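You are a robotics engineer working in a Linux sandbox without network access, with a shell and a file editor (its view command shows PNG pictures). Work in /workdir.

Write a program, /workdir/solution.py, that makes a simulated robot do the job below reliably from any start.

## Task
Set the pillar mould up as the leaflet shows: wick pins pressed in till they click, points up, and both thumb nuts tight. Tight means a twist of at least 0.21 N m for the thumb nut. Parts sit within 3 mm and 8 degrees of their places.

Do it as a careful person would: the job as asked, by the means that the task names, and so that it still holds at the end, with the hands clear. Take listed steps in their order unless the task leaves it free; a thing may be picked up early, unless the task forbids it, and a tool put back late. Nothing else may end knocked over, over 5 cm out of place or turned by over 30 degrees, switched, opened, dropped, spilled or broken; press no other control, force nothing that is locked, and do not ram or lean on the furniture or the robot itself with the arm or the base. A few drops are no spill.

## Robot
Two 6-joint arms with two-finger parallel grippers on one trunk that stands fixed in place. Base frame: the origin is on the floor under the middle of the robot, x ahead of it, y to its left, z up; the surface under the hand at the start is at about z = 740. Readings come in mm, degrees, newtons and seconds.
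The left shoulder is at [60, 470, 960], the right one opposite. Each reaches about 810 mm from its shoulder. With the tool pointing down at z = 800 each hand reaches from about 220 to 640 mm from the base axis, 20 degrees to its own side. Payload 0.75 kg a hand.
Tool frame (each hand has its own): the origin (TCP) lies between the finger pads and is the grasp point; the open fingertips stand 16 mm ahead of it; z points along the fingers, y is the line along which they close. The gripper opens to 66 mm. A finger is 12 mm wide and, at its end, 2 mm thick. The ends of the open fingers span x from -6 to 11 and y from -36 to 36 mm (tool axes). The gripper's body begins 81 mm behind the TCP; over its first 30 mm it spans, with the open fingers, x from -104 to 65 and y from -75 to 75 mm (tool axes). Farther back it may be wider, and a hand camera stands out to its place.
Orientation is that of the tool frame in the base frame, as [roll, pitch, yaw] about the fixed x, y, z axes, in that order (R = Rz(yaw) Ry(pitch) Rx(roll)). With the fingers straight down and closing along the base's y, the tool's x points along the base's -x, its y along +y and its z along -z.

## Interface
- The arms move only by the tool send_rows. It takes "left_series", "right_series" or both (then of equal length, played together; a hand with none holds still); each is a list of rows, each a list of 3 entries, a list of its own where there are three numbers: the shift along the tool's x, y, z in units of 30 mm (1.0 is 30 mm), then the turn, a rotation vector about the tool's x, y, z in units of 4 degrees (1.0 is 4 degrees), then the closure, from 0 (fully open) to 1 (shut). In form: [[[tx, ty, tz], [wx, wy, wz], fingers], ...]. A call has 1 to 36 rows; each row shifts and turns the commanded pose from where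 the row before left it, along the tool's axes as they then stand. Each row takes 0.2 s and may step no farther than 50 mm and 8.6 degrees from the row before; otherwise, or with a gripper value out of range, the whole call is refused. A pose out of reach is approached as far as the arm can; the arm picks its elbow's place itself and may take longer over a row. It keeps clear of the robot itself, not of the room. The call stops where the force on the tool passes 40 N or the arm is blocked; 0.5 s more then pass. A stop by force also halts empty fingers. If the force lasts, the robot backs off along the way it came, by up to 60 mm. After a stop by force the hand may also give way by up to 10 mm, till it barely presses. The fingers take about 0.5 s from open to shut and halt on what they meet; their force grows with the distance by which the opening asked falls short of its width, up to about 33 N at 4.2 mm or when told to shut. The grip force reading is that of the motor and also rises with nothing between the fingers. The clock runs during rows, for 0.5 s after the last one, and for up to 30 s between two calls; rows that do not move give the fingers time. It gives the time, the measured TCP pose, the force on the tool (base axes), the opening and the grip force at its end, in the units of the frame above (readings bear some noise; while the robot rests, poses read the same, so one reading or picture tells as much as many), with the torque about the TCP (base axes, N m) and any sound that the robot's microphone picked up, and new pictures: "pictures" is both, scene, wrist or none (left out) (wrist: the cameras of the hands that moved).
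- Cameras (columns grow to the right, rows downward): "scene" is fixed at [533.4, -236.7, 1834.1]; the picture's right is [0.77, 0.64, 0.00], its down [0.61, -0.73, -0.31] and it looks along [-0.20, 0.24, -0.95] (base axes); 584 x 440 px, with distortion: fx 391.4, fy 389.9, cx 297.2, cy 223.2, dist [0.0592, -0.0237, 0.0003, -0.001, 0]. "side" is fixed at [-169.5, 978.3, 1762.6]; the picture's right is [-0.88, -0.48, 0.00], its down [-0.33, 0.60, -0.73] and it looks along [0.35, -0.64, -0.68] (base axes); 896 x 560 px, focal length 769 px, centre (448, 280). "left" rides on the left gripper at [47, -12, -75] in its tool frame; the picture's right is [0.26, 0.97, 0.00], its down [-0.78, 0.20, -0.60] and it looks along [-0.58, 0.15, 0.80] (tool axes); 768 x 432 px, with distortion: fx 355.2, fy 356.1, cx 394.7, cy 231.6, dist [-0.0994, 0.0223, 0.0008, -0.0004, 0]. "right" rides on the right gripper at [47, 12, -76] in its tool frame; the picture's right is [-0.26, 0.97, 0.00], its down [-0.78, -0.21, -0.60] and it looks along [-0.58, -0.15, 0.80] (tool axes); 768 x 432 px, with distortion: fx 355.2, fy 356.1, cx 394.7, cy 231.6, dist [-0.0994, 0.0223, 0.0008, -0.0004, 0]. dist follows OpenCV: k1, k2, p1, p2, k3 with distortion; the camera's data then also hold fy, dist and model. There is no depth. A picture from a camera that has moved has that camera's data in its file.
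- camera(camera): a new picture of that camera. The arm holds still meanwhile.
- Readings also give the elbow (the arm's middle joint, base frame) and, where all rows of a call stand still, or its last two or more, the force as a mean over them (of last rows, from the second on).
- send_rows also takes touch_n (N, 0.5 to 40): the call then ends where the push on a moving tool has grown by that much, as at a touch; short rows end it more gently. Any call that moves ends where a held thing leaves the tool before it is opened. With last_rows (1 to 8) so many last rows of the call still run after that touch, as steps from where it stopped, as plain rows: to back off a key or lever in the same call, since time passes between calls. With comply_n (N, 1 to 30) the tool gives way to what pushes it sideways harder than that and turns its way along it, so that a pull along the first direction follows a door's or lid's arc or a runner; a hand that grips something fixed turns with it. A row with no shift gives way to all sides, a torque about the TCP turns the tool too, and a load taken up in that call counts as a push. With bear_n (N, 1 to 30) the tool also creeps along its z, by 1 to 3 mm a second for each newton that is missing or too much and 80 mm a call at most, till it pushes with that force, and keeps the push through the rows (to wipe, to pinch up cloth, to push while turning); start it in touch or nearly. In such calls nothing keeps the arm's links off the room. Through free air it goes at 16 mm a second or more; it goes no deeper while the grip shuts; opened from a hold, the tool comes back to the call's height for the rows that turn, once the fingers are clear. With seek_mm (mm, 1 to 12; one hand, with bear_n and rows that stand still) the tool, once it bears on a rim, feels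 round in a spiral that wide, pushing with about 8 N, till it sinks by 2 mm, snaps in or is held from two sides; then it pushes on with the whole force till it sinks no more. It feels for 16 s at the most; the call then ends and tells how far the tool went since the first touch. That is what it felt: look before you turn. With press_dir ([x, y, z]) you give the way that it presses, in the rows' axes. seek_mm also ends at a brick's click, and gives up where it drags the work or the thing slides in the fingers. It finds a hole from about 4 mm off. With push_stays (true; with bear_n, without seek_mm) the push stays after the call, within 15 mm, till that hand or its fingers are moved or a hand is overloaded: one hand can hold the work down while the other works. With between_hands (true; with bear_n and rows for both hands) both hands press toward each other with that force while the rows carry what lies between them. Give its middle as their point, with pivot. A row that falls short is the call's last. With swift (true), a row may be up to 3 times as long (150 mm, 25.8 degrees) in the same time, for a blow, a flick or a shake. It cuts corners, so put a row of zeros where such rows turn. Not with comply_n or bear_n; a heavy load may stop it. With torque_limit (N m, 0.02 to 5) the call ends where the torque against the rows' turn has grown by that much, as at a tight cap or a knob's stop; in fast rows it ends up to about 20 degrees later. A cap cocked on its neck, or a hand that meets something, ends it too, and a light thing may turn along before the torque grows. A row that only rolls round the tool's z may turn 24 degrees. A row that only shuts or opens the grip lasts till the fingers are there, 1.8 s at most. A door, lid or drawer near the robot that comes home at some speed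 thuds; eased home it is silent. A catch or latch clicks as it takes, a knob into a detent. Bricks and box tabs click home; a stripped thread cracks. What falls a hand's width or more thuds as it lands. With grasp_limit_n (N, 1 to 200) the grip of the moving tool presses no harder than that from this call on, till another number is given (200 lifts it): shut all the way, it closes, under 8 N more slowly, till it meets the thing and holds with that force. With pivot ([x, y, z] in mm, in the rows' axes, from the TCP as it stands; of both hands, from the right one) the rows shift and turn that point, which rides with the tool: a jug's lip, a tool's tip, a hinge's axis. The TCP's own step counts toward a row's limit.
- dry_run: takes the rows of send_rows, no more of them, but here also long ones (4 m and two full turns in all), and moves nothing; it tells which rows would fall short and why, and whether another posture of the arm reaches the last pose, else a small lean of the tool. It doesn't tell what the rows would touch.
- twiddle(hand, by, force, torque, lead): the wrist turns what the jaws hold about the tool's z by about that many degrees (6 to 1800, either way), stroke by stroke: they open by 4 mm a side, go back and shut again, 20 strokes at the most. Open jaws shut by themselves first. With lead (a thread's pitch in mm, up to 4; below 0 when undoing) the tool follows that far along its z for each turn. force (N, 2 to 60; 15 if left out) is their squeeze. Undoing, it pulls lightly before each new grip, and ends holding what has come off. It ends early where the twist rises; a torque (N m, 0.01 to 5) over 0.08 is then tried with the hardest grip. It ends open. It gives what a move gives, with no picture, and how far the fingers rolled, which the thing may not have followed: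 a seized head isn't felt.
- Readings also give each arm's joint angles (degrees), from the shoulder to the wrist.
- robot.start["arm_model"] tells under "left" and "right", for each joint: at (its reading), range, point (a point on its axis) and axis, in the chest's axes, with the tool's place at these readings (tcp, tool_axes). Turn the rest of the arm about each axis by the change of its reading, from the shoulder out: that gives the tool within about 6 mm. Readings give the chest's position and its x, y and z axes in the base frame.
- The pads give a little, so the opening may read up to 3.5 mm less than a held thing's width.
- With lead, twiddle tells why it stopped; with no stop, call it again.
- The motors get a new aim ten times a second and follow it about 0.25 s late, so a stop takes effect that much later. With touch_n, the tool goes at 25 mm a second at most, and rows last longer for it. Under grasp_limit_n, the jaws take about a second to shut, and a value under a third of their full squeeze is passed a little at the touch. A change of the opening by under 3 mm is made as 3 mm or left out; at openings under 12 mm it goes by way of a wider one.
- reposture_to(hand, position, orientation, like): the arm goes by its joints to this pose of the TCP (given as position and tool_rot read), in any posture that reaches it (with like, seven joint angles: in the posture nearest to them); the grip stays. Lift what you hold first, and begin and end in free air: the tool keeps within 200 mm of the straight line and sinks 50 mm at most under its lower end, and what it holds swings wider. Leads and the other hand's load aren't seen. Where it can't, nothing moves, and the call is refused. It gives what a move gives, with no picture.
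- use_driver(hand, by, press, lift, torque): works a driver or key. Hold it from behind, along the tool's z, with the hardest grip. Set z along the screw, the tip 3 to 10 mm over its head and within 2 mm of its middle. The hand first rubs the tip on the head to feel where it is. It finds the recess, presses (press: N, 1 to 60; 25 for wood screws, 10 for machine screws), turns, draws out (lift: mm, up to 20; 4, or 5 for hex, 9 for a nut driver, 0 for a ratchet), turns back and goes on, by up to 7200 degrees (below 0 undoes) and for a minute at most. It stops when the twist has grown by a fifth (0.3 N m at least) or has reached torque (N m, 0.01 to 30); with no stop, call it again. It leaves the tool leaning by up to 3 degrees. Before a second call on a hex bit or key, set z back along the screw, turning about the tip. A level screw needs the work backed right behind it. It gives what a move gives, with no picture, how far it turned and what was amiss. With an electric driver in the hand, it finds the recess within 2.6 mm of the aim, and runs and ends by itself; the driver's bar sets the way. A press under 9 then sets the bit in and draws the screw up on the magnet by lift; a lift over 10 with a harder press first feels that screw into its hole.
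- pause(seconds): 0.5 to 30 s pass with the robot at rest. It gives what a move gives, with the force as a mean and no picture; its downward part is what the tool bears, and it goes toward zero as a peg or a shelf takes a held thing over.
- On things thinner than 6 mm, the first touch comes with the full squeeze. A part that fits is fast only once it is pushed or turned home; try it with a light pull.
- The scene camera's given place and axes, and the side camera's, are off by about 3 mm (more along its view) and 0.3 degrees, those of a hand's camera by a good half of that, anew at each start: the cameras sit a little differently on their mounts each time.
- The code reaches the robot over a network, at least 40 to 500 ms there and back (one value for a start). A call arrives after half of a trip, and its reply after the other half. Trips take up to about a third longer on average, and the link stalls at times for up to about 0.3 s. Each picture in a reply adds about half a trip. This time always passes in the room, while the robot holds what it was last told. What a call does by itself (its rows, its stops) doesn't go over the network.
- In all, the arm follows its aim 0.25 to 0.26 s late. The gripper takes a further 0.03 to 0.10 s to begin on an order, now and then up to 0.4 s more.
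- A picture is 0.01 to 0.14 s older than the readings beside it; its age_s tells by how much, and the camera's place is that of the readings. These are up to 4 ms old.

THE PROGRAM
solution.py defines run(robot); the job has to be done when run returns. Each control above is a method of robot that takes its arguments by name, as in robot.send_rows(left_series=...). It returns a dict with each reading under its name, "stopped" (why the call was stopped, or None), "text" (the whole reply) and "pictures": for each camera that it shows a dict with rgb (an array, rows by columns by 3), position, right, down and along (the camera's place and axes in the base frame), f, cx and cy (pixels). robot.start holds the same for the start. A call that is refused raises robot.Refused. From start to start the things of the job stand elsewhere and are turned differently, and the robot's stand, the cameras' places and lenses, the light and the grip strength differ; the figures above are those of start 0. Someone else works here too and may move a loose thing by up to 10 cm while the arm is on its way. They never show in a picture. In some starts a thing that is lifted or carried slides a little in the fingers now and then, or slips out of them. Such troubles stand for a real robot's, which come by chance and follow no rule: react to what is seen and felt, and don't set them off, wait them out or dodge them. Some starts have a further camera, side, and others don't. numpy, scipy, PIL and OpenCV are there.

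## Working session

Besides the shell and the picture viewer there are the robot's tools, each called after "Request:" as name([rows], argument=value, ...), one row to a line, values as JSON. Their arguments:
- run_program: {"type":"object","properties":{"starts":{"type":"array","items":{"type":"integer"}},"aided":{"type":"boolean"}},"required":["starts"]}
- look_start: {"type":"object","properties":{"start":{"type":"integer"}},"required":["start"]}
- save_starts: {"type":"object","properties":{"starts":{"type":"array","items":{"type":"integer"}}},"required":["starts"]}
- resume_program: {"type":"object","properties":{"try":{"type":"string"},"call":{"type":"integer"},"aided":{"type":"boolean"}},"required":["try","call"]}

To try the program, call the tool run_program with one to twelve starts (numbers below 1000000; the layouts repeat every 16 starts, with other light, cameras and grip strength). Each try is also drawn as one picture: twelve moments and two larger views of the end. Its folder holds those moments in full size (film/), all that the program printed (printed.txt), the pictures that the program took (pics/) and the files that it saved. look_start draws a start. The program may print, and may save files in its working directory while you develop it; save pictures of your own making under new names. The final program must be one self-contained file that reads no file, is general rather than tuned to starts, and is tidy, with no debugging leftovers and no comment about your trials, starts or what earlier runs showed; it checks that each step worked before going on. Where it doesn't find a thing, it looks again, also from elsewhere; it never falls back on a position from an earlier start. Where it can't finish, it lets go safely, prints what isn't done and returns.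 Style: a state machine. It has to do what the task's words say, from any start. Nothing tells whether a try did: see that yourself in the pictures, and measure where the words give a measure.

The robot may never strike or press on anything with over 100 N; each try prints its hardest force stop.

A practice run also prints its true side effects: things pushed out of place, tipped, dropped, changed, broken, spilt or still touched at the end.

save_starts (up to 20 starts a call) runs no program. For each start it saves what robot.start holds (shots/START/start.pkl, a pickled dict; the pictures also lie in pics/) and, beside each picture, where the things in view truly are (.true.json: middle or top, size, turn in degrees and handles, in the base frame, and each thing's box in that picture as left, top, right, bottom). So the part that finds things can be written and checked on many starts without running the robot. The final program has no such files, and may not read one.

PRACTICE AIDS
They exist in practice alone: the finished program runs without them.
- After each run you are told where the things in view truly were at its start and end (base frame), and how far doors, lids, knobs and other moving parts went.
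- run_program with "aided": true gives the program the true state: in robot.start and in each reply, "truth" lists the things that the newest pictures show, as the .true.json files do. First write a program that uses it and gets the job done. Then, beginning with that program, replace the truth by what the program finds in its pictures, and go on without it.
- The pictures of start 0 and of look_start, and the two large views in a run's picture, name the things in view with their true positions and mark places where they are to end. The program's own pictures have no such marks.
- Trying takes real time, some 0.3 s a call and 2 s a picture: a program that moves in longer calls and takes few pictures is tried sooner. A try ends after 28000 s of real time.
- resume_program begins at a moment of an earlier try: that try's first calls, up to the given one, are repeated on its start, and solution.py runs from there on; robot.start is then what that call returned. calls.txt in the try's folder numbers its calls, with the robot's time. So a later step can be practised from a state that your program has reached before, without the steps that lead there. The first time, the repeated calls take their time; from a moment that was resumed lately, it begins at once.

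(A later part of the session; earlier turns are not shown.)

```bash
cd /workdir && cat src/00_head.py src/10_models.py
```

```text
"""Sets up the pillar mould: wick pins, tubes, bridge bar, washers and thumb nuts.

Lengths are in mm and angles in degrees. Poses are 4 x 4 matrices; a_b maps frame b into frame a.
"""
import enum
import itertools
import re

import cv2
import numpy as np
from numpy.linalg import inv
from scipy import ndimage
from scipy.optimize import least_squares
from scipy.spatial import ConvexHull
from scipy.spatial.transform import Rotation


# ---------------------------------------------------------------- geometry

X_AXIS, Y_AXIS, Z_AXIS = np.eye(3)


def rot(vector):
    return Rotation.from_rotvec(np.asarray(vector, float), degrees=True).as_matrix()


def rotvec(matrix):
    return Rotation.from_matrix(matrix).as_rotvec(degrees=True)


def rot_y(angle):
    c, s = np.cos(np.radians(angle)), np.sin(np.radians(angle))
    return np.array([[c, 0, s], [0, 1, 0], [-s, 0, c]])


def rot_z(angle):
    c, s = np.cos(np.radians(angle)), np.sin(np.radians(angle))
    return np.array([[c, -s, 0], [s, c, 0], [0, 0, 1]])


def pose(position=(0, 0, 0), rotation=None):
    out = np.eye(4)
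    out[:3, 3] = position
    if rotation is not None:
        out[:3, :3] = rotation
    return out


def apply(a_b, points):
    return np.asarray(points, float) @ a_b[:3, :3].T + a_b[:3, 3]


def unit(vector):
    vector = np.asarray(vector, float)
    return vector / (np.linalg.norm(vector, axis=-1, keepdims=True) + 1e-12)


def norm(vector):
    return float(np.linalg.norm(vector))


def wrap(angle, period=360.0):
    return (angle + period / 2) % period - period / 2


def bearing(vector):
    return float(np.degrees(np.arctan2(vector[1], vector[0])))


def heading(angle):
    return np.array([np.cos(np.radians(angle)), np.sin(np.radians(angle)), 0.0])


def yaw_of(a_b):
    return bearing(a_b[:3, 0])


def twist_of(a_b):
    return np.r_[a_b[:3, 3], rotvec(a_b[:3, :3])]


def from_twist(twist):
    return pose(twist[:3], rot(twist[3:]))


def raised(a_b, height):
    return pose((0, 0, height)) @ a_b


def at_height(a_b, height):
    return raised(a_b, height - a_b[2, 3])


def levelled(a_b):
    return pose(a_b[:3, 3], rot_z(yaw_of(a_b)))


def lean_of(a_b):
    return float(np.degrees(np.arccos(np.clip(a_b[2, 2], -1, 1))))


def ring(radius, z, sides=32, phase=0.0, x=0.0, y=0.0):
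    angles = np.radians(phase + np.arange(sides) * 360.0 / sides)
    return np.c_[x + radius * np.cos(angles), y + radius * np.sin(angles), np.full(sides, float(z))]


def prism(levels, **how):
    """Corners of a solid with the given (radius, height) levels."""
    return np.vstack([ring(radius, z, **how) for radius, z in levels])


def box(xs, ys, zs):
    return np.array(list(itertools.product(xs, ys, zs)), float)


class Shape:
    """A convex solid, or a flat convex face that is seen from the side where its corners run anticlockwise.

    tint weighs the colours that are stronger inside it; its outline counts between the given heights.
    """

    def __init__(self, corners, tint=None, heights=(-np.inf, np.inf)):
        self.corners, self.heights = np.asarray(corners, float), heights
        self.tint = None if tint is None else np.asarray(tint, np.float32)
        self.centre = self.corners.mean(0)
        self.flat = np.ptp(self.corners[:, 2]) < 1e-6
        if self.flat:
            index = np.arange(len(self.corners))
            self.edges = np.c_[index, np.roll(index, -1)]
            return
        hull = ConvexHull(self.corners)
        planes = hull.equations
        creases = [(np.delete(hull.simplices[face], k), face, other)
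                   for face, others in enumerate(hull.neighbors) for k, other in enumerate(others)
                   if face < other and planes[face, :3] @ planes[other, :3] < 1 - 1e-6]
        self.edges = np.array([crease[0] for crease in creases])
        self.sides = np.array([(planes[face], planes[other]) for _, face, other in creases])
        self.planes = np.unique(planes.round(5), axis=0)

    def moved(self, a_b):
        return Shape(apply(a_b, self.corners), self.tint, np.add(self.heights, a_b[2, 3]))

    def outline(self, eye, spacing):
        """Points of the outline as seen from eye, spacing radians apart, as (edges, fractions)."""
        if self.flat:
            edges = self.edges if np.linalg.det(eye - self.corners[:3]) > 0 else self.edges[:0]
        else:
            front = self.sides @ np.r_[eye, 1] > 0
            edges = self.edges[front[:, 0] != front[:, 1]]
        spans = np.linalg.norm(unit(self.corners[edges[:, 0]] - eye) - unit(self.corners[edges[:, 1]] - eye), axis=1)
        ends = np.cumsum(spans)
        marks = np.arange(spacing / 2, ends[-1] if len(ends) else 0, spacing)
        index = np.searchsorted(ends, marks)
        return edges[index], 1 - (ends[index] - marks) / spans[index]

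    def hides(self, eye, points, margin):
        """Which points are seen through this solid, when it is grown by margin."""
        start = self.planes[:, :3] @ eye + self.planes[:, 3] - margin
        slope = (points - eye) @ self.planes[:, :3].T
        crossing = -start / np.where(np.abs(slope) < 1e-9, 1e-9, slope)
        enter = np.where(slope < 0, crossing, 0).max(1)
        leave = np.where(slope >= 0, crossing, 1).min(1)
        return np.maximum(enter, 0) < np.minimum(leave, 1)

    def bears(self, shape):
        """Whether a shape lies on this solid's surface, or just under it."""
        return self.distance(shape.centre) < 0.01 and self.distance(shape.corners).min() > -3.5

    def distance(self, points):
        """How far points are outside (a lower bound), or below zero inside."""
        return (points @ self.planes[:, :3].T + self.planes[:, 3]).max(-1)


# ---------------------------------------------------------------- the things and the gripper

TABLE = 740.0
DARK, WHITE, STEEL, THIN = (-0.33, -0.33, -0.33), (0.1, 0.2, 0.7), "steel", "thin"
RED, BLUE, WOOD, YELLOW = (0.7, -0.35, -0.35), (-0.6, 0.0, 0.4), (0.8, 0.0, -1.0), (0.25, 0.25, -1.0)


def fingers(opening):
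    """The two finger ends and their mounts, in the tool frame."""
    end = np.vstack([box((-1.8, 8.1), (0, 1.9), [15.7]), box((-19.9, 17.8), (5, 26.2), [-35.3])])
    mount = np.vstack([box((-20, 18), (5, 27), [-35]), box((-26, 27), (6, 33), [-47]), box((-30, 33), (6.5, 33), [-62])])
    return [Shape((corners + (0, opening / 2, 0)) * (1, side, 1), DARK) for corners in (end, mount) for side in (-1, 1)]


PADS = np.array([2.0, 0.0, 8.0])
PLATE_TOP, SEAT_TOP, SHOULDER, POST_TOP = 18.0, 30.0, 103.5, 139.0
SEAT_X = {"square": -72.0, "round": 0.0, "hexagonal": 72.0}
POST_X = (-122.0, 122.0)
SECTION = {"square": (4, 45.0), "round": (48, 0.0), "hexagonal": (6, 30.0)}
SEAT_RADIUS = {"square": 18.9, "round": 21.9, "hexagonal": 20.9}


def section(kind, levels, x=0.0):
    """A prism with a tube's cross-section; the levels give the distance from its axis to its walls."""
    sides, phase = SECTION[kind]
    return prism([(radius / np.cos(np.pi / sides), z) for radius, z in levels], sides=sides, phase=phase, x=x)


PLATE = Shape(box((-145, 145), (-44.9, 44.9), (0, 16.8)), DARK, (16.7, 20))
SEATS = {kind: Shape(section(kind, [(radius, 18.6), (radius, 27.2), (radius - 3, 30.4)], SEAT_X[kind]), RED)
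         for kind, radius in SEAT_RADIUS.items()}
BORES = {kind: Shape(ring(2.2, 27.4, 24, x=x), (-0.7, 0, 0)) for kind, x in SEAT_X.items()}
PILLARS = [Shape(prism([(8.9, PLATE_TOP), (8.9, SHOULDER)], x=x), None, (50, 200)) for x in POST_X]
STUDS = [Shape(prism([(4, SHOULDER), (4, 137.8), (3, POST_TOP)], x=x), None, (118, 200)) for x in POST_X]
GRIPPER = [Shape(box((-104, 65), (-75, 75), (-200, -81))), Shape(box((-35, 70), (-68, 68), (-81, -60)))]
TRUNK = [Shape(box((-200, 158), (-600, 600), (0, 888)))] + [Shape(box((-50, 170), (y - 110, y + 110), (0, 980))) for y in (-470, 470)]


class Model:
    """A kind of thing: the solids that it fills and the outlines that it is known by.

    It looks the same after a turn by period. Seen whole, at least the share plainness of its outline shows.
    """

    def __init__(self, name, solids, marks, period=360.0, plainness=0.75):
        self.name, self.solids, self.marks, self.period, self.plainness = name, solids, marks, period, plainness
        points = np.vstack([np.linspace(a, b, int(norm(b - a) / 6) + 2)
                            for solid in solids for a, b in solid.corners[solid.edges]])
        self.cloud = points[np.unique((points / 3).round(), axis=0, return_index=True)[1]]
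        self.radius = np.linalg.norm(points, axis=1).max()
        self.height = points[:, 2].max()
        self.centre = self.height / 2 * Z_AXIS


class Part(Model):
    """A kind of part that goes onto the base.

    It is held at the height grip, across width, by a tool that leans by up to tilt, and comes free of its holder
    at lift. At entry above its site it meets its guide, which forgives leeway. Before that it hovers, at least by
    headway higher, and so high that the hand's camera sees past it for the length shade.
    After a fall, its axis may lean by about any of leans.
    """

    def __init__(self, name, solids, faces, period, grip, width, tilt, lift, entry, leeway, headway=18.0, shade=0.0, leans=(0, 90)):
        super().__init__(name, solids, faces + solids[:1], period, 0.55)
        self.grip, self.width, self.tilt, self.lift = grip, width, tilt, lift
        self.entry, self.leeway, self.headway, self.shade, self.leans = entry, leeway, headway, shade, leans

    def rest(self, lean):
        """Its pose when it lies on the x-y plane with this lean, and its centre over the origin."""
        place = pose(rotation=rot_y(lean)) @ pose(-self.centre)
        return raised(place, -apply(place, self.cloud)[:, 2].min()) if lean else np.eye(4)

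    def hover(self, tilt):
        return self.entry + max(self.headway, self.shade / np.tan(np.radians(max(tilt, 0) + 18.5)))


BASE = Model("base", [PLATE, *SEATS.values(), *PILLARS, *STUDS], [*SEATS.values(), *BORES.values(), PLATE, *PILLARS, *STUDS])
TUBES = {kind: Part(kind + " tube", [Shape(section(kind, [(radius + 2.5, 0), (radius + 2.5, 85)]))],
                    [Shape(section(kind, [(radius + 0.45, z)])[::order], DARK) for z, order in ((85, 1), (0, -1))],
                    period=max(360 / SECTION[kind][0], 15), grip=78, width=2 * radius + 5, tilt=0, lift=20, entry=12, leeway=3, headway=111)
         for kind, radius in SEAT_RADIUS.items()}
PIN = Part("wick pin", [Shape(prism([(2, 0), (2, 104), (0.6, 110)], sides=16))], [],
           period=15, grip=64, width=4, tilt=15, lift=38, entry=12, leeway=2, shade=35)
PIN_ENDS = [Shape(PIN.solids[0].corners, None, heights) for heights in ((-1, 40), (76, 111))]
BAR = Part("bridge bar", [Shape(box((-138, 138), (-11, 11), (0, 10)), None, (0, 0))],
           [Shape([(-138, -11, 10), (138, -11, 10), (138, 11, 10), (-138, 11, 10)], BLUE)]
           + [Shape(ring(2.75, 10, x=x)) for x in SEAT_X.values()] + [Shape(ring(4.6, 10, x=x)) for x in POST_X],
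           period=180, grip=12, width=22, tilt=10, lift=25, entry=35.5, leeway=1.3, headway=24, leans=(0,))
WASHER = Part("washer", [Shape(prism([(11.1, 0), (11.1, 4)]))], [Shape(ring(4.45, 4))],
              period=15, grip=14, width=22, tilt=40, lift=20, entry=25.5, leeway=1.3, shade=15, leans=(0, 28))
NUT = Part("thumb nut", [Shape(prism([(14.65, 5), (14.65, 16)]), YELLOW), Shape(prism([(8, 0), (8, 5)], sides=12))],
           [Shape(ring(4.2, 16)), Shape(ring(4.2, 0)[::-1])],
           period=15, grip=16, width=29, tilt=40, lift=22, entry=14.5, leeway=1.1, shade=19, leans=(0, 28, 90, 180))
NUT_START, NUT_HOME = 124.5, 117.5
PIN_X, PIN_DROP = (-50.0, 0.0, 50.0), 14.0
BRICK = Shape(box((-79.8, 79.8), (-24.7, 24.7), (0, 34)), WOOD)
HOLES = [Shape(prism([(5, 32), (5, 34)], sides=12, x=x)) for x in PIN_X]
BLOCK = Model("pin block", [BRICK], [BRICK] + [Shape(ring(4, 34, x=x), DARK) for x in PIN_X], 180)
PLANK = Shape(box((-110, 110), (-75, 75), (0, 12)), WOOD)
PEG_X = {WASHER: (-81.0, -27.0), NUT: (27.0, 81.0)}
BOARD = Model("parts board", [PLANK] + [Shape(box((x - 8, x + 8), (15, 72), (12, 26))) for x in (-95, 95)]
              + [Shape(prism([(6, 12), (6, 22)], sides=8, x=x, y=-40)) for xs in PEG_X.values() for x in xs], [PLANK])
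PAGE = Shape(np.vstack([box((-210, 210), (-99, -98), [6]), box((-210, 210), (47, 48), [265])]), WHITE)
LEAFLET = Model("leaflet", [Shape(np.vstack([box((-210, 210), (-100, 97), [0]), PAGE.corners]))], [PAGE])
STOCK = {BLOCK: [(PIN, (x, 0, 8)) for x in PIN_X],
         BOARD: [(BAR, (0, 45, 26))] + [(part, (x, -40, 22)) for part, xs in PEG_X.items() for x in xs]}
```

```bash
cd /workdir && ls; ls dev; cat dev/g.sh; cat dev/s.sh; cat dev/x_log.py; ls -d */*039* | head -20
```

```text
build.py
dev
pics
runs
shots
solution.py
src
start0
tmp
ba0.py
cal.py
cam.py
d.py
d4.py
dv.py
dv2.py
e1.py
err.py
err2.py
explore_lib.py
f.py
fing.py
fing2.py
fing3.py
fnd.py
g.sh
geo2.py
geo_base.py
geo_base2.py
geo_parts.py
h1.py
ja.py
kin.py
leaf.py
lib.py
m.sh
mm.py
mock.py
mont.py
ortho.py
pin1.py
pin2.py
plan_test.py
pt.py
pt2.py
pt3.py
pt4.py
pt5.py
pt6.py
pt7.py
pulls.py
pulls2.py
rm.py
s.sh
smoke.py
sub.py
surv.py
sv.py
t.py
t121.py
t134.py
t68.py
top.py
truth.py
x_aided.py
x_body.py
x_couple.py
x_drag.py
x_drop.py
x_layouts.py
x_log.py
x_park.py
x_parts.py
x_pins.py
x_pull.py
x_reach.py
x_servo.py
x_setup.py
x_slip.py
x_truth.py
x_views.py
x_w1.py
x_w2.py
x_w3.py
x_w4.py
z.py
#!/bin/bash
# g.sh RUN from to : compact log lines
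f=$(ls -d /workdir/runs/*$1 | tail -1)/log.txt
awk -v a=$2 -v b=$3 '$1>=a && $1<=b' $f | grep -v " camera " | sed -E 's/ +/ /g; s/\[ /[/g; s/\. / /g; s/\.\]/]/g; s/ t[0-9]+//' | cut -c1-${4:-170}
#!/bin/bash
# s.sh RUN : one-paragraph summary of each run folder matching RUN
for d in $(ls -d /workdir/runs/$1*); do echo -n "$(basename $d): "; grep "##" $d/log.txt | python3 -c "
import sys,re
o=[]
for l in sys.stdin:
    n,_,k,*r=l.split(); r=' '.join(r)
    if k=='probe':
        m=r.replace('wick ','').replace('bridge ','').replace('thumb ','')[:3]+(lambda t:t if int(t)>4 else '')(re.search(r'tilt (\d+)',r)[1])
        if o and o[-1][-1]=='.': o[-1]+='.'
        else: o.append(n+':'+m+'.')
    elif k=='fit': o[-1]=o[-1][:-1].replace('.','-')+('' if 'True' in r else ' NOFIT@'+n)
    elif k=='pull': o.append(n+':P')
    elif k=='tighten': o.append(n+':T'+r.split()[-1]*(len(r.split())>1))
    elif k=='wring': o.append(r)
    elif k=='hunt': o.append(n+':HUNT'+(re.findall(r'lean (\d+)',r)+['?'])[0])
    elif k=='point': o.append('pt'+r[0])
    elif k=='set_down': o.append(n+':down')
    elif k=='!!': o.append('['+n+' '+r[:60].replace(' is not where it was','?')+']')
print(*o)"; done
import pickle,sys,time
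np.set_printoptions(suppress=True,linewidth=200,precision=2)
_LOG=open('log.txt','w'); _N=[0]; _STATE={'truth':None}
def note(*a): print(_N[0],*a,file=_LOG,flush=True)
def _chain():
    f=sys._getframe(2); n=[]
    while f and f.f_code.co_name!='run': n.append(f.f_code.co_name); f=f.f_back
    return '<'.join([x for x in n if x not in('send','send_rows','_send_rows','follow','wrapped')][:3])
class Spy:
    def __init__(s,robot): s.r=robot; s.start=robot.start; s.Refused=robot.Refused; s.n=0
    def __getattr__(s,name):
        def call(**kw):
            r=getattr(s.r,name)(**kw); _N[0]+=1
            if r.get('truth'): _STATE['truth']=r['truth']
            if name=='camera' and kw['camera']=='scene': pickle.dump(r['pictures']['scene'],open('scene.pkl' if _N[0]<9 else 'scene_%04d.pkl'%_N[0],'wb'))
            if name=='camera': note('camera',kw['camera'],_chain()); return r
            side=kw.get('hand') or ('left' if 'left_series' in kw else 'right')
            extra=[l for l in r['text'].split('\n') if l and not l.startswith(('t:','left_','right_','chest','picture','truth','stops so')) and 'joints allow' not in l]
            note(_chain(),side[0],'t%.0f'%r['t'],np.array(r[side+'_position']),'F',np.array(r[side+'_wrist_force']).round(),'T',r[side+'_wrist_torque'][2],'w',r[side+'_gripper_width'],int(r[side+'_finger_force']),' | '.join(extra)[:300])
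            return r
        return call
_fit=fit_outline
def _draw(view,f,shapes,covers):
    if not hasattr(view,'im'): view.im=cv2.resize(view.rgb[:,:,::-1].astype(np.uint8),None,fx=2,fy=2,interpolation=cv2.INTER_CUBIC); view.n=_N[0]
    for p in (Outline(view,f.pose,shapes,covers,4).pixels+0.5)*2-0.5: cv2.circle(view.im,(int(round(p[0])),int(round(p[1]))),1,(0,255,0) if f.share>0.6 else (255,0,255),-1)
    cv2.imwrite('fit_%04d.jpg'%view.n,view.im[::-1,::-1],[cv2.IMWRITE_JPEG_QUALITY,85])
def fit_outline(view,start,shapes,covers,prior,*a,**k):
    f=_fit(view,start,shapes,covers,prior,*a,**k); who=sys._getframe(1).f_code.co_name; who=sys._getframe(2).f_code.co_name if who=='match' else who; f.shapes,f.covers=shapes,covers
    if who not in('sight','calibrate','refine','sight_pin') or view.size[0]!=768: return f
    th=sys._getframe(1).f_locals.get('thing')
    note('   fit',th.model.name if th else who,'%.2f'%f.share,f.count,'d',twist_of(inv(prior)@f.pose).round(1)); _draw(view,f,shapes,covers)
    return f
_ch=Hands.check_hold
def _check_hold(s,arm,view,*a,**k):
    h=arm.hold; pickle.dump(dict(rgb=cv2.imencode('.png',view.rgb.astype(np.uint8))[1],focal=view.focal,middle=view.middle,dist=view.dist,mount=arm.mount,hold=h,opening=arm.opening,name=arm.load.model.name,tool=arm.tool),open('hold_%04d.pkl'%_N[0],'wb'))
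    f=_ch(s,arm,view,*a,**k); _draw(view,Fit(inv(arm.mount)@arm.hold,f.hits),PIN_ENDS if arm.load.model is PIN else f.shapes,f.covers); g=(0,0,arm.load.model.grip-8)
    note('   hold',arm.load.model.name,'%.2f'%f.share,f.count,'slid',(apply(arm.hold,g)-apply(h,g)).round(1),rotvec(arm.hold[:3,:3]@h[:3,:3].T).round(1)); return f
Hands.check_hold=_check_hold
def tru(name,near=None):
    T=[t for t in _STATE['truth'] or [] if name in t['name']]
    if near is not None: T=sorted(T,key=lambda t:norm(np.array(t['centre'][:2])-near[:2]))[:1]
    return [(t['centre'],t['yaw'],t['tilt']) for t in T]
def _traced(cls,name,show):
    f=getattr(cls,name)
    def wrapped(s,*a,**k):
        r=f(s,*a,**k); note('##',name,*show(s,r,*a)); return r
    setattr(cls,name,wrapped)
def _tilt(g): return round(float(np.degrees(np.arccos(-g[2,2]))))
_traced(Job,'choose',lambda s,r:(r.name,s.next_pull and np.array(s.next_pull)) if r.name=='PULL' else (r.name,s.move.arm.side,s.move.thing.model.name,'tilt',_tilt(s.move.take),s.site.seat[0,3] if s.site else (s.spot[:3,3].round(),round(lean_of(s.spot)),round(s.move.take[2,3]))) if r.name=='PICK' else (r.name,))
def _miss(arm,door):
    f=sys._getframe(1)
    while 'seen' not in f.f_locals: f=f.f_back
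    return rot_z(-yaw_of(arm.tool))@((arm.tool@arm.hold)[:3,3]-f.f_locals['seen'][:3,3])
_traced(Hands,'probe',lambda s,r,arm,door:(arm.load.model.name,'tilt',_tilt(arm.tool),_miss(arm,door)))
_traced(Hands,'sink',lambda s,r,arm,door:(r,_miss(arm,door)))
_traced(Hands,'click',lambda s,r,arm,door:(r,_miss(arm,door)))
_traced(Hands,'fit',lambda s,r,*a:(r,))
_traced(Hands,'set_down',lambda s,r,*a:())
_traced(Hands,'pull',lambda s,r,base,*a:(r,base.position,'%.1f'%yaw_of(base.place),tru('base')))
_traced(Job,'search',lambda s,r:(s.room.bounds.round().tolist(),[(t.model.name[:5],*np.r_[t.position[:2],yaw_of(t.place)].round().astype(int).tolist()) for t in s.room.things if not t.carrier]))
_traced(Hands,'calibrate',lambda s,r,arm,base:(arm.side,r,arm.offsets))
_traced(Hands,'tighten',lambda s,r,arm,nut:(arm.side,))
_traced(Hands,'wring',lambda s,r,arm,room:('%.2f'%r,))
_FOL=[]; _fol=Arm.follow
def follow(s,path,learn=True):
    a=(s.joints.copy(),s.aim.copy(),s.sag.copy(),s.play.copy()); _fol(s,path,learn); _FOL.append((_N[0],s.side,sys._getframe(1).f_code.co_name,learn,*a,np.array(path[-4:]),s.aim.copy(),s.joints.copy()))
Arm.follow=follow
_print=print
def print(*a,**k):
    _print(*a,**k)
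    if not k: note('## !!',*a)
def run(robot):
    try: Job(Spy(robot)).run()
    finally: pickle.dump(_FOL,open('follow.pkl','wb'))
def pack(v): return dict(rgb=cv2.imencode('.png',v.rgb.astype(np.uint8))[1],focal=v.focal,middle=v.middle,dist=v.dist,place=v.place,robot_parts=v.robot_parts)
def snap(R,arm,th,views,**k): return dict(views=[pack(v) for v in views],name=th.model.name,index=R.inventory.index(th),side=arm.side,mount=arm.mount,offsets=arm.offsets,opening=arm.opening,bounds=R.bounds,state=[(o.seat,o.carrier and R.inventory.index(o.carrier),o.fallen) for o in R.inventory],truth=_STATE['truth'],**k)
_hf=Hunt.find
def _find(s,near):
    pickle.dump(snap(s.room,s.arm,s.thing,s.views,near=near),open('hunt_%04d.pkl'%_N[0],'wb')); p=_hf(s,near)
    note('## hunt',s.part.name,*(('none',) if p is None else (apply(p,s.part.centre).round(),'lean',round(lean_of(p)),tru(s.part.name.split()[0],apply(p,s.part.centre))))); return p
Hunt.find=_find
_cp=Room.check_point
def _check_point(s,view,pin):
    pickle.dump(snap(s,sys._getframe(1).f_locals['arm'],pin,[view]),open('point_%04d.pkl'%_N[0],'wb')); r=_cp(s,view,pin); note('## point',r,'%.2f'%pin.point_evidence); return r
Room.check_point=_check_point
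runs/039_start140
runs/039_start141
runs/039_start142
runs/039_start143
runs/039_start144
runs/039_start145
runs/039_start146
runs/039_start148
runs/039_start150
runs/039_start152
runs/039_start155
runs/039_start160
tmp/src_039
```

```bash
cd /workdir && for f in $(grep -l "slipped out" runs/*/log.txt); do d=$(dirname $f); if ! grep -q "x_slip\|FORCED\|forced" $d/log.txt; then n=$(grep -n "slipped out" $f | head -1 | cut -d: -f1); echo "== $d"; sed -n "$((n-4)),${n}p" $f | grep -v " camera " | sed -E 's/ +/ /g' | cut -c1-220; fi; done | tail -120
```

```text
== runs/035_start110
117 nudge<settle<pick l t231 [542.6 201.2 814.9] F [ 2. -0. 3.] T 0.07 w 25.7 0 
118 grip<pick<pick l t232 [542.6 201.3 814.8] F [-8. 5. 2.] T -0.02 w 2.4 32 
119 glide<pick<pick l t235 [540.9 200. 850.3] F [ 0. 0. -8.] T -0.05 w 2.4 32 
120 travel<travel<hover l t238 [361.3 34.6 967.2] F [ 11. -16. 2.] T 0.05 w 0.0 25 heard: thud
120 ## !! fit: the wick pin slipped out
== runs/035_start111
354 nudge<settle<pick r t542 [ 542.2 -218.3 777.6] F [-8. -4. 4.] T -0.02 w 44.0 0 
355 grip<pick<pick r t544 [ 542.2 -218.6 776.9] F [-10. -4. 5.] T 0.02 w 21.6 26 
356 glide<pick<pick r t546 [ 539.9 -219.9 792.5] F [ -2. -1. -10.] T 0.01 w 21.6 25 
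357 travel<travel<hover r t549 [ 365.4 -123.9 921.8] F [13. 14. 0.] T 0.02 w 0.0 20 heard: thud
357 ## !! fit: the bridge bar slipped out
== runs/035_start96
66 nudge<settle<pick l t125 [504. 276. 811.8] F [-3. 0. 4.] T -0.07 w 26.0 0 
67 grip<pick<pick l t126 [504.5 276.1 811.7] F [-2. 2. 5.] T -0.01 w 2.6 32 
68 glide<pick<pick l t129 [502.2 274.9 845.4] F [-0. 0. -9.] T -0.04 w 2.6 33 
69 travel<travel<hover l t131 [487.6 195.3 966.2] F [-17. 10. -4.] T -0.02 w 0.0 25 heard: thud
69 ## !! fit: the wick pin slipped out
== runs/035_start98
294 nudge<settle<pick r t469 [ 493.1 -320.7 778.8] F [-12. -3. 2.] T 0.03 w 44.1 0 
295 grip<pick<pick r t470 [ 493.3 -320.6 779. ] F [-13. -5. 1.] T -0.02 w 21.6 32 
296 glide<pick<pick r t473 [ 491.3 -320.8 799.9] F [ -2. -0. -11.] T 0.01 w 21.6 32 
297 travel<travel<hover r t476 [371.4 -80.8 918.3] F [-11. -16. -2.] T 0.06 w 0.0 25 heard: thud
297 ## !! fit: the bridge bar slipped out
== runs/035_start99
407 nudge<settle<pick r t794 [ 414.7 -183.3 776.3] F [-0. -1. 4.] T -0.01 w 43.5 0 
408 grip<pick<pick r t795 [ 414.7 -183.4 776. ] F [-2. -2. 7.] T -0.04 w 20.7 32 
409 glide<pick<pick r t797 [ 416.3 -182. 796.5] F [-0. -0. -8.] T -0.03 w 20.7 33 
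410 travel<travel<hover r t800 [ 420.5 -145.4 920.1] F [-11. -12. -2.] T -0.05 w 0.0 26 
410 ## !! fit: the washer slipped out
== runs/037_start112
425 nudge<settle<pick r t789 [ 375. -167.4 773.6] F [-0. -0. 5.] T -0.1 w 43.8 0 
426 grip<pick<pick r t791 [ 375.3 -167.9 773.3] F [-1. -1. 6.] T -0.05 w 20.5 21 
427 glide<pick<pick r t793 [ 374.4 -168.5 792.9] F [-2. -2. -9.] T 0.04 w 20.5 22 
428 travel<travel<hover r t795 [ 342. -158.5 917.3] F [12. 12. -1.] T -0.01 w 0.0 17 
428 ## !! fit: the washer slipped out
== runs/037_start114
324 nudge<settle<pick r t531 [ 494. -320.3 778.6] F [3. 1. 5.] T -0.01 w 44.1 0 
325 grip<pick<pick r t532 [ 493.8 -320.8 778.4] F [ 1. -1. 6.] T 0.01 w 21.7 31 
326 glide<pick<pick r t534 [ 491.9 -321.2 799. ] F [ 0. 0. -10.] T 0.06 w 21.7 30 
327 travel<travel<hover r t537 [ 438.1 -163.6 917.6] F [-13. -10. -3.] T -0.02 w 0.0 24 heard: thud
327 ## !! fit: the bridge bar slipped out
== runs/037_start115
137 nudge<settle<pick l t264 [519.8 350.4 813.1] F [2. 0. 5.] T 0.05 w 25.6 0 
138 grip<pick<pick l t266 [519.9 350.7 812.4] F [-5. 2. 6.] T 0.09 w 2.6 30 
139 glide<pick<pick l t268 [520.9 351. 847.5] F [-1. 1. -8.] T -0.05 w 2.6 30 
140 travel<travel<hover l t271 [ 506.1 278.1 1001.3] F [-17. 8. -5.] T -0.01 w 0.0 23 
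140 ## !! fit: the wick pin slipped out
== runs/037_start120
371 nudge<settle<pick r t706 [ 504.5 -255.5 778. ] F [-4. -2. 2.] T -0.02 w 44.1 0 
372 grip<pick<pick r t708 [ 503.8 -256. 777.7] F [-1. -0. 4.] T 0.01 w 21.6 26 
373 glide<pick<pick r t710 [ 503.4 -256.1 797.1] F [ 0. -0. -10.] T 0.04 w 21.6 26 
374 travel<travel<hover r t713 [ 439.3 -132.6 916.5] F [-14. -12. -2.] T 0.02 w 0.0 20 heard: thud
374 ## !! fit: the bridge bar slipped out
== runs/037_start121
261 nudge<settle<pick r t428 [ 418. -283.2 777.1] F [2. 1. 5.] T -0.05 w 44.1 0 
262 grip<pick<pick r t429 [ 418.5 -283.5 776.9] F [3. 3. 8.] T -0.05 w 21.7 33 
263 glide<pick<pick r t431 [ 417.1 -285. 798. ] F [ 0. -0. -10.] T -0.02 w 21.7 33 
264 travel<travel<hover r t433 [ 418.4 -214. 911.8] F [-13. -10. -3.] T 0.02 w 0.0 25 
264 ## !! fit: the bridge bar slipped out
== runs/037_start122
112 nudge<settle<pick l t231 [438.3 285.1 813.8] F [ 2. -1. 5.] T 0.06 w 25.6 0 
113 grip<pick<pick l t232 [439. 284.9 813.5] F [ 2. -1. 9.] T 0.1 w 2.6 32 
114 glide<pick<pick l t235 [436.5 285.8 849.4] F [ -1. 2. -10.] T -0.06 w 2.6 33 
115 travel<travel<hover l t238 [472. 234.3 965.2] F [-14. 10. -4.] T -0.1 w 0.0 25 heard: thud
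115 ## !! fit: the wick pin slipped out
== runs/037_start123
131 nudge<settle<pick l t236 [598.6 235.8 813.4] F [-13. 6. -2.] T -0.03 w 26.0 0 
132 grip<pick<pick l t237 [598.8 235.9 813.9] F [-13. 6. 1.] T 0.05 w 2.7 32 
133 glide<pick<pick l t239 [598.1 235.7 853. ] F [-0. 0. -8.] T -0.02 w 2.7 31 
134 travel<travel<hover l t241 [546. 209.1 964.8] F [ 21. -10. 3.] T -0.02 w 0.0 22 
134 ## !! fit: the wick pin slipped out
== runs/037_start125
385 nudge<settle<pick r t654 [ 464.8 -205.4 777. ] F [-10. -7. 1.] T 0.03 w 43.6 0 
386 grip<pick<pick r t655 [ 465.1 -205.1 777.3] F [-8. -6. 1.] T 0.02 w 20.8 27 
387 glide<pick<pick r t657 [ 463.9 -204.8 795.8] F [-2. -0. -7.] T 0.04 w 20.8 27 
388 travel<travel<hover r t659 [ 428.2 -173.5 926.9] F [14. 9. -2.] T 0.0 w 0.0 22 
388 ## !! fit: the washer slipped out
== runs/037_start126
360 nudge<settle<pick r t574 [ 552.9 -328.1 778.2] F [-15. -5. 1.] T 0.0 w 43.9 0 
361 grip<pick<pick r t575 [ 553.2 -328. 778.3] F [-14. -4. 1.] T 0.02 w 21.8 31 
362 glide<pick<pick r t577 [ 551.9 -328.5 797.4] F [ 2. 0. -10.] T 0.01 w 21.8 31 
363 travel<travel<hover r t580 [ 418.5 -186. 922.8] F [15. 12. 0.] T 0.03 w 0.0 25 heard: thud
363 ## !! fit: the bridge bar slipped out
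== runs/037_start127
378 nudge<settle<pick r t781 [ 542.9 -218.3 779.1] F [-1. 1. 4.] T 0.03 w 43.9 0 
379 grip<pick<pick r t782 [ 541.7 -218.3 777.2] F [-7. -4. 3.] T -0.01 w 21.8 29 
380 glide<pick<pick r t785 [ 538.2 -219.6 793.5] F [ 0. 0. -10.] T -0.03 w 21.8 29 
381 travel<travel<hover r t788 [ 418.1 -173.4 925. ] F [15. 12. -0.] T 0.06 w 0.0 22 heard: thud
381 ## !! fit: the bridge bar slipped out
== runs/037_start128
425 nudge<settle<pick r t777 [ 375.7 -167.5 773.5] F [-0. -0. 4.] T -0.05 w 43.7 0 
426 grip<pick<pick r t778 [ 375.6 -167.3 773.4] F [ 0. -1. 4.] T -0.02 w 20.4 30 
427 glide<pick<pick r t780 [ 379. -164.6 794.6] F [ -0. -0. -10.] T 0.01 w 20.4 31 
428 travel<travel<hover r t783 [ 327.6 -131.4 919.9] F [ 5. 7. -5.] T 0.03 w 0.0 21 
428 ## !! fit: the washer slipped out
== runs/037_start137
303 nudge<settle<pick r t564 [ 373. -178.6 774.7] F [-10. -8. 1.] T 0.0 w 43.7 0 
304 grip<pick<pick r t565 [ 373.5 -178.6 774.9] F [-4. -5. 1.] T -0.03 w 20.5 24 
305 glide<pick<pick r t567 [ 374.2 -178.4 794.8] F [ 1. 2. -8.] T 0.09 w 20.5 23 
306 travel<travel<hover r t571 [ 363.7 -138.6 919. ] F [-10. -11. -2.] T -0.01 w 0.0 18 heard: thud
306 ## !! fit: the washer slipped out
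== runs/039_start140
313 nudge<settle<pick l t521 [584.2 410.5 819. ] F [-17. 2. 2.] T 0.01 w 65.9 0 
314 grip<pick<pick l t523 [584.3 410.5 818.7] F [-3. 0. 4.] T -0.01 w 42.2 33 
315 glide<pick<pick l t525 [583.9 410.4 832.5] F [ 0. 0. -8.] T -0.01 w 42.2 33 
316 travel<travel<hover l t527 [582.6 380.6 966.6] F [-9. 2. -3.] T -0.05 w 0.0 25 stopped in row 7 (left hand): the held thing left the tool; the commanded pose is now the measured one
316 ## !! fit: the square tube slipped out
== runs/039_start141
557 nudge<settle<pick r t967 [ 499.9 -363.7 778.7] F [ 0. -0. 0.] T 0.05 w 50.9 0 
558 grip<pick<pick r t968 [ 499.8 -363.9 778.5] F [4. 1. 0.] T 0.01 w 29.1 33 
559 glide<pick<pick r t970 [ 500.4 -363.8 800.1] F [-2. -0. -8.] T -0.04 w 29.1 32 
560 travel<travel<hover r t973 [ 501. -338.7 914.9] F [10. 3. 2.] T -0.01 w 0.0 24 stopped in row 5 (right hand): the held thing left the tool; the commanded pose is now the measured one
560 ## !! fit: the thumb nut slipped out
== runs/039_start150
533 nudge<settle<pick r t905 [ 499.3 -459.1 778.1] F [-5. -0. 5.] T -0.04 w 51.1 0 
534 grip<pick<pick r t906 [ 499.6 -459.8 778. ] F [-2. -1. 5.] T -0.03 w 28.9 33 
535 glide<pick<pick r t908 [ 500.5 -459.5 800.9] F [-4. -1. -9.] T -0.04 w 28.9 32 
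536 travel<travel<hover r t912 [ 516.4 -340. 924.7] F [10. 3. 3.] T -0.02 w 0.0 25 heard: thud | stopped in row 10 (right hand): the held thing left the tool; the commanded pose is now the measured one
536 ## !! fit: the thumb nut slipped out
```

```bash
cd /workdir && cat dev/x_slip.py dev/x_w4.py; cat src/47_fallen.py
```

```text
# lets parts fall on their first way to the base, to exercise the recovery
_DROP={'row':None,'done':[],'rng':None}; _sr=Arm.send_rows
def _send_rows(s,rows,**o):
    k=_DROP['row']
    if k is None or not s.load or len(rows)<6: return _sr(s,rows,**o)
    k=int(k*min(len(rows),31)); _DROP['row']=None
    rows=[r[:2]+[float(np.clip(1-(s.load.model.width+5)/66,0,1))] if k<=i<k+2 else r for i,r in enumerate(rows+[[[0,0,0],[0,0,0],1.0]]*5)][:k+5]
    return _sr(s,rows,**o)
Arm.send_rows=_send_rows
_jf=Job.fit
def _job_fit(s):
    m=s.move.thing.model
    if _DROP['rng'] is None: _DROP['rng']=np.random.default_rng(int(abs(s.hands.left.offsets.sum()*1e5)))
    if re.search(WHICH,m.name) and s.move.thing not in _DROP['done'] and _DROP['rng'].uniform()<CHANCE: _DROP['row']=_DROP['rng'].uniform(0.15,0.7); s.troubles-=1
    _DROP['done'].append(s.move.thing)
    return _jf(s)
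Job.fit=_job_fit
_os=Job.open_steps
Job.open_steps=lambda s:_os(s) if any(re.search(WHICH,x.part.name) and not x.done for st in s.steps[:5] for x in st) else []
_run=run
def run(robot):
    global WHICH,CHANCE
    WHICH,CHANCE=[('pin|tube',0.6),('bar|washer|nut',0.8)][int(abs(robot.start['pictures']['scene']['position'][0])*10+0.5)%2]
    _run(robot)


# ---------------------------------------------------------------- finding a part that has fallen

SIGNS = {PIN: [THIN], BAR: [BLUE], WASHER: [WHITE], NUT: [YELLOW], **{tube: [STEEL, DARK] for tube in TUBES.values()}}
VIEW_SPREAD = np.diag([2, 2, 2, 0.5, 0.5, 0.5]) ** 2


class Hunt:
    """Looks for a part, which may lie anyhow, in pictures that a hand has taken from several sides."""

    def __init__(self, room, arm, views, thing):
        self.room, self.arm, self.views, self.thing, self.part = room, arm, views, thing, thing.model
        chart, self.ballots = Chart(views, room.things, list(self.look_alikes()), 11), []
        for view, shade, mask in zip(chart.views, chart.shades, chart.masks):
            sign = np.nan_to_num(np.max([colour_share(shade, colour) for colour in SIGNS[self.part]], 0) * mask)
            sign = cv2.GaussianBlur(cv2.dilate(sign, np.ones((7, 7))), (0, 0), 2.5) - 0.4
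            self.ballots.append((view, np.where(np.isnan(mask), np.maximum(sign, 0), sign)))

    def look_alikes(self):
        """Corners of the known solids and edges that may hide the part or be taken for it."""
        for thing in self.room.things:
            for solid in thing.model.solids:
                corners = apply(thing.place, solid.corners)
                if isinstance(thing.model, Part) or solid.centre[2] > 40 or DARK in SIGNS[self.part]:
                    yield corners
                elif THIN in SIGNS[self.part]:
                    steps = np.linspace(*corners[solid.edges.T], 5)
                    yield from np.stack([steps[:-1], steps[1:]], 2).reshape(-1, 2, 3)

    def votes(self, points):
        """By how many views points are seen in the part's colour, less those that see them otherwise."""
        inside = np.all((points[..., :2] > self.room.bounds[0]) & (points[..., :2] < self.room.bounds[1]), -1)
        return inside * sum(cv2.remap(ballot, view.project(apply(inv(view.place), points)).astype(np.float32), None, cv2.INTER_LINEAR)
                            for view, ballot in self.ballots)

    def lines(self, near):
        """Votes, middles and directions of the best lines that are as long as the part."""
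        side, rng, found = np.arange(-260, 261, 4), np.random.default_rng(0), []
        grid = (box(side, side, np.arange(-4, 130, 4)) + (*near[:2], TABLE)).reshape(len(side), -1, 3)
        votes, length = self.votes(grid), np.ptp(self.part.cloud, axis=0).max()
        points, odds = grid[votes > 0.7], votes[votes > 0.7] ** 4
        if not len(points):
            return found
        middles, ways = rng.choice(points, 20000, p=odds / odds.sum()), unit(rng.normal(size=(20000, 3)) * (1, 1, 0.6))
        steps = np.linspace(-0.5, 0.5, 21)[:, None] * length
        scores = self.votes(middles[:, None] + ways[:, None] * steps).mean(1)
        while scores.max() > 0.4 and len(found) < 12:
            first = scores.argmax()
            line = np.r_[middles[first], ways[first] * length / 2]
            for spread in (length / 6, 8, 6, 4, 3, 2):
                tries = rng.normal(line, spread, (1500, 6))
                score = self.votes(tries[:, None, :3] + unit(tries[:, None, 3:]) * steps).mean(1)
                line = tries[np.argsort(-score)[:40]].mean(0)
            scores[np.linalg.norm(middles - middles[first], axis=1) < 20 + length / 8] = 0
            if all(norm(line[:3] - middle) > 12 for _, middle, _ in found):
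                found.append((score.max(), line[:3], unit(line[3:])))
        return sorted(found, key=lambda line: -line[0])

    def guesses(self, middle, way):
        """Poses that the part may have along such a line."""
        part, across = self.part, unit(np.cross(Z_AXIS, way))
        if part in (BAR, PIN):
            return [pose(middle, np.c_[way, across, np.cross(way, across)] @ rot_y(90 * (part is PIN))) @ pose(-part.centre)]
        return [pose((*middle[:2], level), rot_z(yaw)) @ part.rest(lean) for level in self.room.levels(middle)[-2:]
                for lean in part.leans for yaw in np.arange(0, 360 if lean % 180 else part.period, 15)]

    def agree(self, place, slack):
        """Fits each view on its own. Gives the share of the outline that shows, and the pose that suits all views."""
        self.thing.put(place, fallen=True)
        fits = [self.room.match(view, self.arm, self.thing, place, 10, (0, -slack, slack), slack) for view in self.views]
        self.thing.put(None, fallen=True)
        weights = [fit.share ** 4 * inv(fit.spread + VIEW_SPREAD) + 1e-4 * np.eye(6) for fit in fits]
        pulls = [weight @ twist_of(inv(place) @ view.place @ fit.pose) for weight, view, fit in zip(weights, self.views, fits)]
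        share = sum(fit.count for fit in fits) / sum(len(fit.hits) + 2 for fit in fits)
        return share, place @ from_twist(np.linalg.solve(sum(weights), sum(pulls)))

    def find(self, near):
        """The part's pose, or None."""
        found = [(0, None)]
        for votes, *line in self.lines(near)[:4]:
            rated = [(0, place) for place in self.guesses(*line)]
            for slack, keep in ((6, 4), (3, 3), (0.5, 1)):
                rated = sorted((self.agree(place, slack) for _, place in rated), key=lambda result: -result[0])[:keep]
            found += [(share + 0.15 * votes, place) for share, place in rated if share > 0.55]
            if found[-1][0] > 1.05:
                break
        score, place = max(found, key=lambda result: result[0])
        return place if score > 0.85 else None
```

```bash
cd /workdir && cat src/55_plan.py; cat dev/sub.py; cat dev/m.sh; cat build.py; cat dev/x_w1.py dev/x_w2.py dev/x_w3.py
```

```text
# ---------------------------------------------------------------- where the base has to stand

TRAIL = 250.0
RELAY_EASE = {PIN: 0.0, **{tube: 0.4 for tube in TUBES.values()}}
FOOTPRINT = np.vstack([box(np.linspace(-145, 145, 11), (-45, 45), [0]), box((-145, 145), (-15, 15), [0])])[:, :2]


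class Site:
    """A place on the base that takes a part or, with no part given, where a nut is to be tightened."""

    def __init__(self, part, x, z):
        self.part, self.seat, self.done = part, pose((x, 0, z)), False


def leaflet_steps():
    return [[Site(PIN, x, PLATE_TOP) for x in SEAT_X.values()],
            [Site(TUBES[kind], x, PLATE_TOP) for kind, x in SEAT_X.items()],
            [Site(BAR, 0, SHOULDER)],
            [Site(WASHER, x, SHOULDER + BAR.height) for x in POST_X],
            [Site(NUT, x, NUT_START) for x in POST_X],
            [Site(None, x, NUT_START) for x in POST_X]]


def spots(stands, points):
    """Where points (x, y) of the base lie, for each of its stands (x, y, yaw)."""
    turned = np.exp(1j * np.radians(stands[:, 2:])) * (np.asarray(points) @ (1, 1j))
    return stands[:, None, :2] + np.stack([turned.real, turned.imag], -1)


def stand_of(base):
    return np.array([[*base.position[:2], yaw_of(base.place)]])


def stand_pose(stand):
    return pose((stand[0], stand[1], TABLE), rot_z(stand[2]))


def within_reach(arm, points, height, tilt=0.0, askew=0.0, spare=0.0):
    """Which points (x, y) the tool gets to, when it leans by tilt along a line askew to the arm."""
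    distance, back = np.linalg.norm(points - arm.shoulder[:2], axis=-1), HAND * np.sin(np.radians(tilt))
    rise = height + HAND * np.cos(np.radians(tilt)) - arm.shoulder[2]
    return distance ** 2 + back ** 2 - 2 * distance * back * np.abs(np.cos(np.radians(askew))) + rise ** 2 < (ARM_SPAN - spare) ** 2


class FloorMap:
    """Distance from the given things and from the bounds of the room's things, for points of the table."""

    def __init__(self, room, things):
        self.space = np.minimum(MAP_POINTS[..., :2] - room.bounds[0], room.bounds[1] - MAP_POINTS[..., :2]).min(2) + 10
        for thing in things:
            corners = apply(thing.resting, thing.model.solids[0].corners) * (1, 1, 0)
            self.space = np.minimum(self.space, Shape(np.vstack([corners, corners + 2 * TABLE * Z_AXIS])).distance(MAP_POINTS))

    def __call__(self, points):
        index = np.clip(((points - MAP_CORNER) / MAP_CELL + 0.5).astype(int), 0, np.array(MAP_SIZE) - 1)
        return self.space[index[..., 0], index[..., 1]]


def beside_base(stands, points):
    """Distance from the base's plate, of a point for each stand or of many points for one stand."""
    local = ((points[..., :2] - stands[:, :2]) @ (1, 1j)) * np.exp(-1j * np.radians(stands[:, 2]))
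    return np.hypot(np.maximum(np.abs(local.real) - 145, 0), np.maximum(np.abs(local.imag) - 45, 0))


def pulled(stands, post, direction, length):
    """Stands after a straight pull at a post, in a direction from its outward axis. The base trails behind."""
    outward = stands[:, 2] + 90 - 90 * np.sign(post)
    rest = 2 * np.degrees(np.arctan(np.tan(np.radians(direction) / 2) * np.exp(-length / TRAIL)))
    first, along, last = (np.exp(1j * np.radians(outward + angle)) for angle in (0, direction, direction - rest))
    shift = np.abs(post) * (first - last) + length * along
    return stands + np.c_[shift.real, shift.imag, np.broadcast_to(direction - rest, len(stands))]


class StandPlanner:
    """Searches for pulls at the posts that bring the open sites into reach of the arms that serve them.

    After a dead end it asks for more spare reach and for room round fallen parts, and every other time
    it does not count on handing parts over.
    """

    def __init__(self, room, arms, steps, dead_ends):
        self.room, self.arms, self.steps = room, arms, steps
        self.spare, self.relays = 10 * (dead_ends % 5), dead_ends % 2 == 0
        self.start = stand_of(room.base)
        self.floor = FloorMap(room, room.of(BLOCK, BOARD, LEAFLET))
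        self.loose = [thing for thing in room.things if isinstance(thing.model, Part) and not thing.carrier]
        self.shunned = [thing for thing in self.loose if dead_ends and thing.fallen and beside_base(self.start, thing.middle)[0] > 0]

    def ease(self, stands, site, spare=0.0):
        """How well a site can be served at each stand: 0 if not at all, 1 with an upright tool."""
        part = site.part or NUT
        points = spots(stands, [site.seat[:2, 3]])[:, 0]
        height = TABLE + site.seat[2, 3] + part.grip
        sources = np.array([thing.position[:2] for thing in self.room.spare(part)]).reshape(-1, 2)
        ease = np.zeros(len(stands))
        for arm in self.arms:
            handy = not site.part or np.all((sources[:, 1] * arm.mirror < 0) | within_reach(arm, sources, TABLE + 120))
            away = points - arm.shoulder[:2]
            askew = np.degrees(np.arctan2(away[:, 1], away[:, 0])) - stands[:, 2] if part is BAR else 0
            for tilt in np.arange(0, part.tilt + 1 if site.part else 1, 5):
                worth = (1 - tilt / 100) * (1 if handy else self.relays * RELAY_EASE.get(part, 0.1))
                ease = np.maximum(ease, worth * within_reach(arm, points, height + part.hover(tilt), tilt, askew, spare))
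        return ease

    def worth(self, stands, spare):
        total, open_way = np.zeros(len(stands)), np.ones(len(stands), bool)
        for thing in self.shunned:
            open_way &= beside_base(stands, thing.middle) > 70
        for step in self.steps:
            eases = np.array([self.ease(stands, site, spare) for site in step])
            total += open_way * eases.sum(0)
            open_way &= eases.all(0)
        return np.where(total > 0, total, -5) - self.way_back(stands) / 400

    def way_back(self, stands):
        """How far the base will have to be pulled later, for the arm at the parts board to reach both posts."""
        arm = min(self.arms, key=lambda arm: norm(arm.shoulder - self.room.board.position))
        far = np.linalg.norm(spots(stands, [(x, 0) for x in POST_X]) - arm.shoulder[:2], axis=2).max(1)
        return np.maximum(far - ARM_SPAN, 0) * (self.steps[-1][0].part is not None)

    def headroom(self, stands, post):
        """Distance of a post from the leaflet, at the height of the gripper's body."""
        points = np.c_[spots(stands, [(post, 0)])[:, 0], np.full(len(stands), TABLE + 170)]
        return LEAFLET.solids[0].distance(apply(inv(self.room.leaflet.place), points))

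    def graspable(self, stands, post):
        points = spots(stands, [(post, 0)])[:, 0]
        return np.array([within_reach(arm, points, TABLE + POST_TOP + 35, 35) for arm in self.arms]).T & (self.headroom(stands, post) > 70)[:, None]

    def grazed(self, stands):
        """A bit for each loose thing that is in the base's way."""
        bits = np.zeros(len(stands), int)
        for number, thing in enumerate(self.loose):
            radius = np.linalg.norm((apply(thing.place, thing.model.cloud) - thing.middle)[:, :2], axis=1).max()
            bits |= (beside_base(stands, thing.middle) < min(radius + 18, beside_base(self.start, thing.middle)[0] - 3)) << number
        return bits

    def flagged(self, bits):
        return [thing for number, thing in enumerate(self.loose) if bits >> number & 1]

    def spread(self, stands, grazed):
        """Every stand after one more pull, as rows of x, y, yaw, grazed things, parent, post, direction, length."""
        margin, found = min(15, self.floor(spots(self.start, FOOTPRINT)).min() - 4), [np.zeros((0, 8))]
        for post in POST_X:
            parents, directions = (grid.ravel() for grid in np.meshgrid(np.arange(len(stands)), np.arange(-120, 121, 15)))
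            hands, bits = self.graspable(stands, post)[parents], grazed[parents]
            for length in range(15, 250, 15):
                alive = hands.any(1)
                parents, directions, hands, bits = parents[alive], directions[alive], hands[alive], bits[alive]
                after = pulled(stands[parents], post, directions, length)
                hands &= self.graspable(after, post) & (self.floor(spots(after, FOOTPRINT)).min(1) > margin)[:, None]
                bits |= self.grazed(after)
                found.append(np.c_[after, bits, parents, np.full(len(bits), post), directions, np.full(len(bits), length)][hands.any(1)])
        return np.vstack(found)

    def search(self, depth=4, beam=2500):
        """The best pulls (post, direction, length), and the loose things that stand in their way."""
        stands, grazed, costs, plans = self.start, np.zeros(1, int), np.zeros(1), [[]]
        best, limit = (self.worth(stands, self.spare)[0], [], 0), sum(len(step) for step in self.steps)
        tolls = np.array([sum(9 if thing in self.shunned else 0.4 for thing in self.flagged(bits)) for bits in range(1 << len(self.loose))])
        for _ in range(depth):
            rows = self.spread(stands, grazed) if limit - costs.min() - 0.3 > best[0] else []
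            if not len(rows):
                break
            cost = costs[rows[:, 4].astype(int)] + 0.3 + rows[:, 7] / 2000 + 0.1 * (rows[:, 6] / 120) ** 4
            cost += 0.1 * np.clip(1 - self.floor(spots(rows[:, :3], FOOTPRINT)).min(1) / 35, 0, 1)
            burden = cost + tolls[rows[:, 3].astype(int)]
            score = (self.worth(rows[:, :3], self.spare + 4) + self.worth(rows[:, :3], self.spare + 14)) / 2 - burden
            order = np.argsort(-score)
            cells = np.c_[rows[order, :2] // 15, rows[order, 2] % 360 // 8] @ (1, 200, 40000)
            keep = order[np.sort(np.unique(cells, return_index=True)[1])]
            keep = np.r_[keep[:beam // 2], keep[beam // 2::2 * len(keep) // beam + 1]]
            plans = [plans[int(row[4])] + [tuple(row[5:])] for row in rows[keep]]
            stands, grazed, costs = rows[keep, :3], rows[keep, 3].astype(int), cost[keep]
            if score[keep[0]] > best[0]:
                best = (score[keep[0]], plans[0], grazed[0])
        return best[1], self.flagged(best[2])

    def track(self, pulls):
        """The stands that the base passes through."""
        stands = self.start
        for post, direction, length in pulls:
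            stands = np.vstack([stands] + [pulled(stands[-1:], post, direction, part) for part in np.linspace(0, length, 12)[1:]])
        return stands
def sub(f,a,b):
    f='/workdir/'+f; s=open(f).read(); assert s.count(a)==1,(f,a,s.count(a)); open(f,'w').write(s.replace(a,b))
def cut(f,a,b,new):
    f='/workdir/'+f; s=open(f).read(); assert s.count(a)==1,(f,a,s.count(a)); i=s.index(a); j=s.index(b,i) if b else len(s); open(f,'w').write(s[:i]+new+s[j:])
#!/bin/bash
# m.sh first last : mock runs on two processes
cd /workdir/dev; python3 mock.py $(seq $1 2 $2) > ../tmp/m1.txt 2>&1 & sleep 3; python3 mock.py $(seq $(($1+1)) 2 $2) > ../tmp/m2.txt 2>&1; wait; cat ../tmp/m1.txt ../tmp/m2.txt | grep -v "Not done" | sed 's/ v5 v5//; s/Lpin0 Lpin0 Lpin0/pins/; s/Lsqu0 Lrou0 Lhex0/tubes/' | cut -c1-330
import glob,sys
s=''.join(open(f).read() for f in sorted(glob.glob('/workdir/src/*.py')))
for f in sys.argv[1:]: s+='\n\n'+open('/workdir/dev/'+f+'.py').read()
open('/workdir/solution.py','w').write(s); compile(s,'solution.py','exec'); print(len(s.splitlines()),'lines')
WHICH,CHANCE='pin|tube',0.75
WHICH,CHANCE='bar|washer|nut',0.9
WHICH,CHANCE='.',0.5
```

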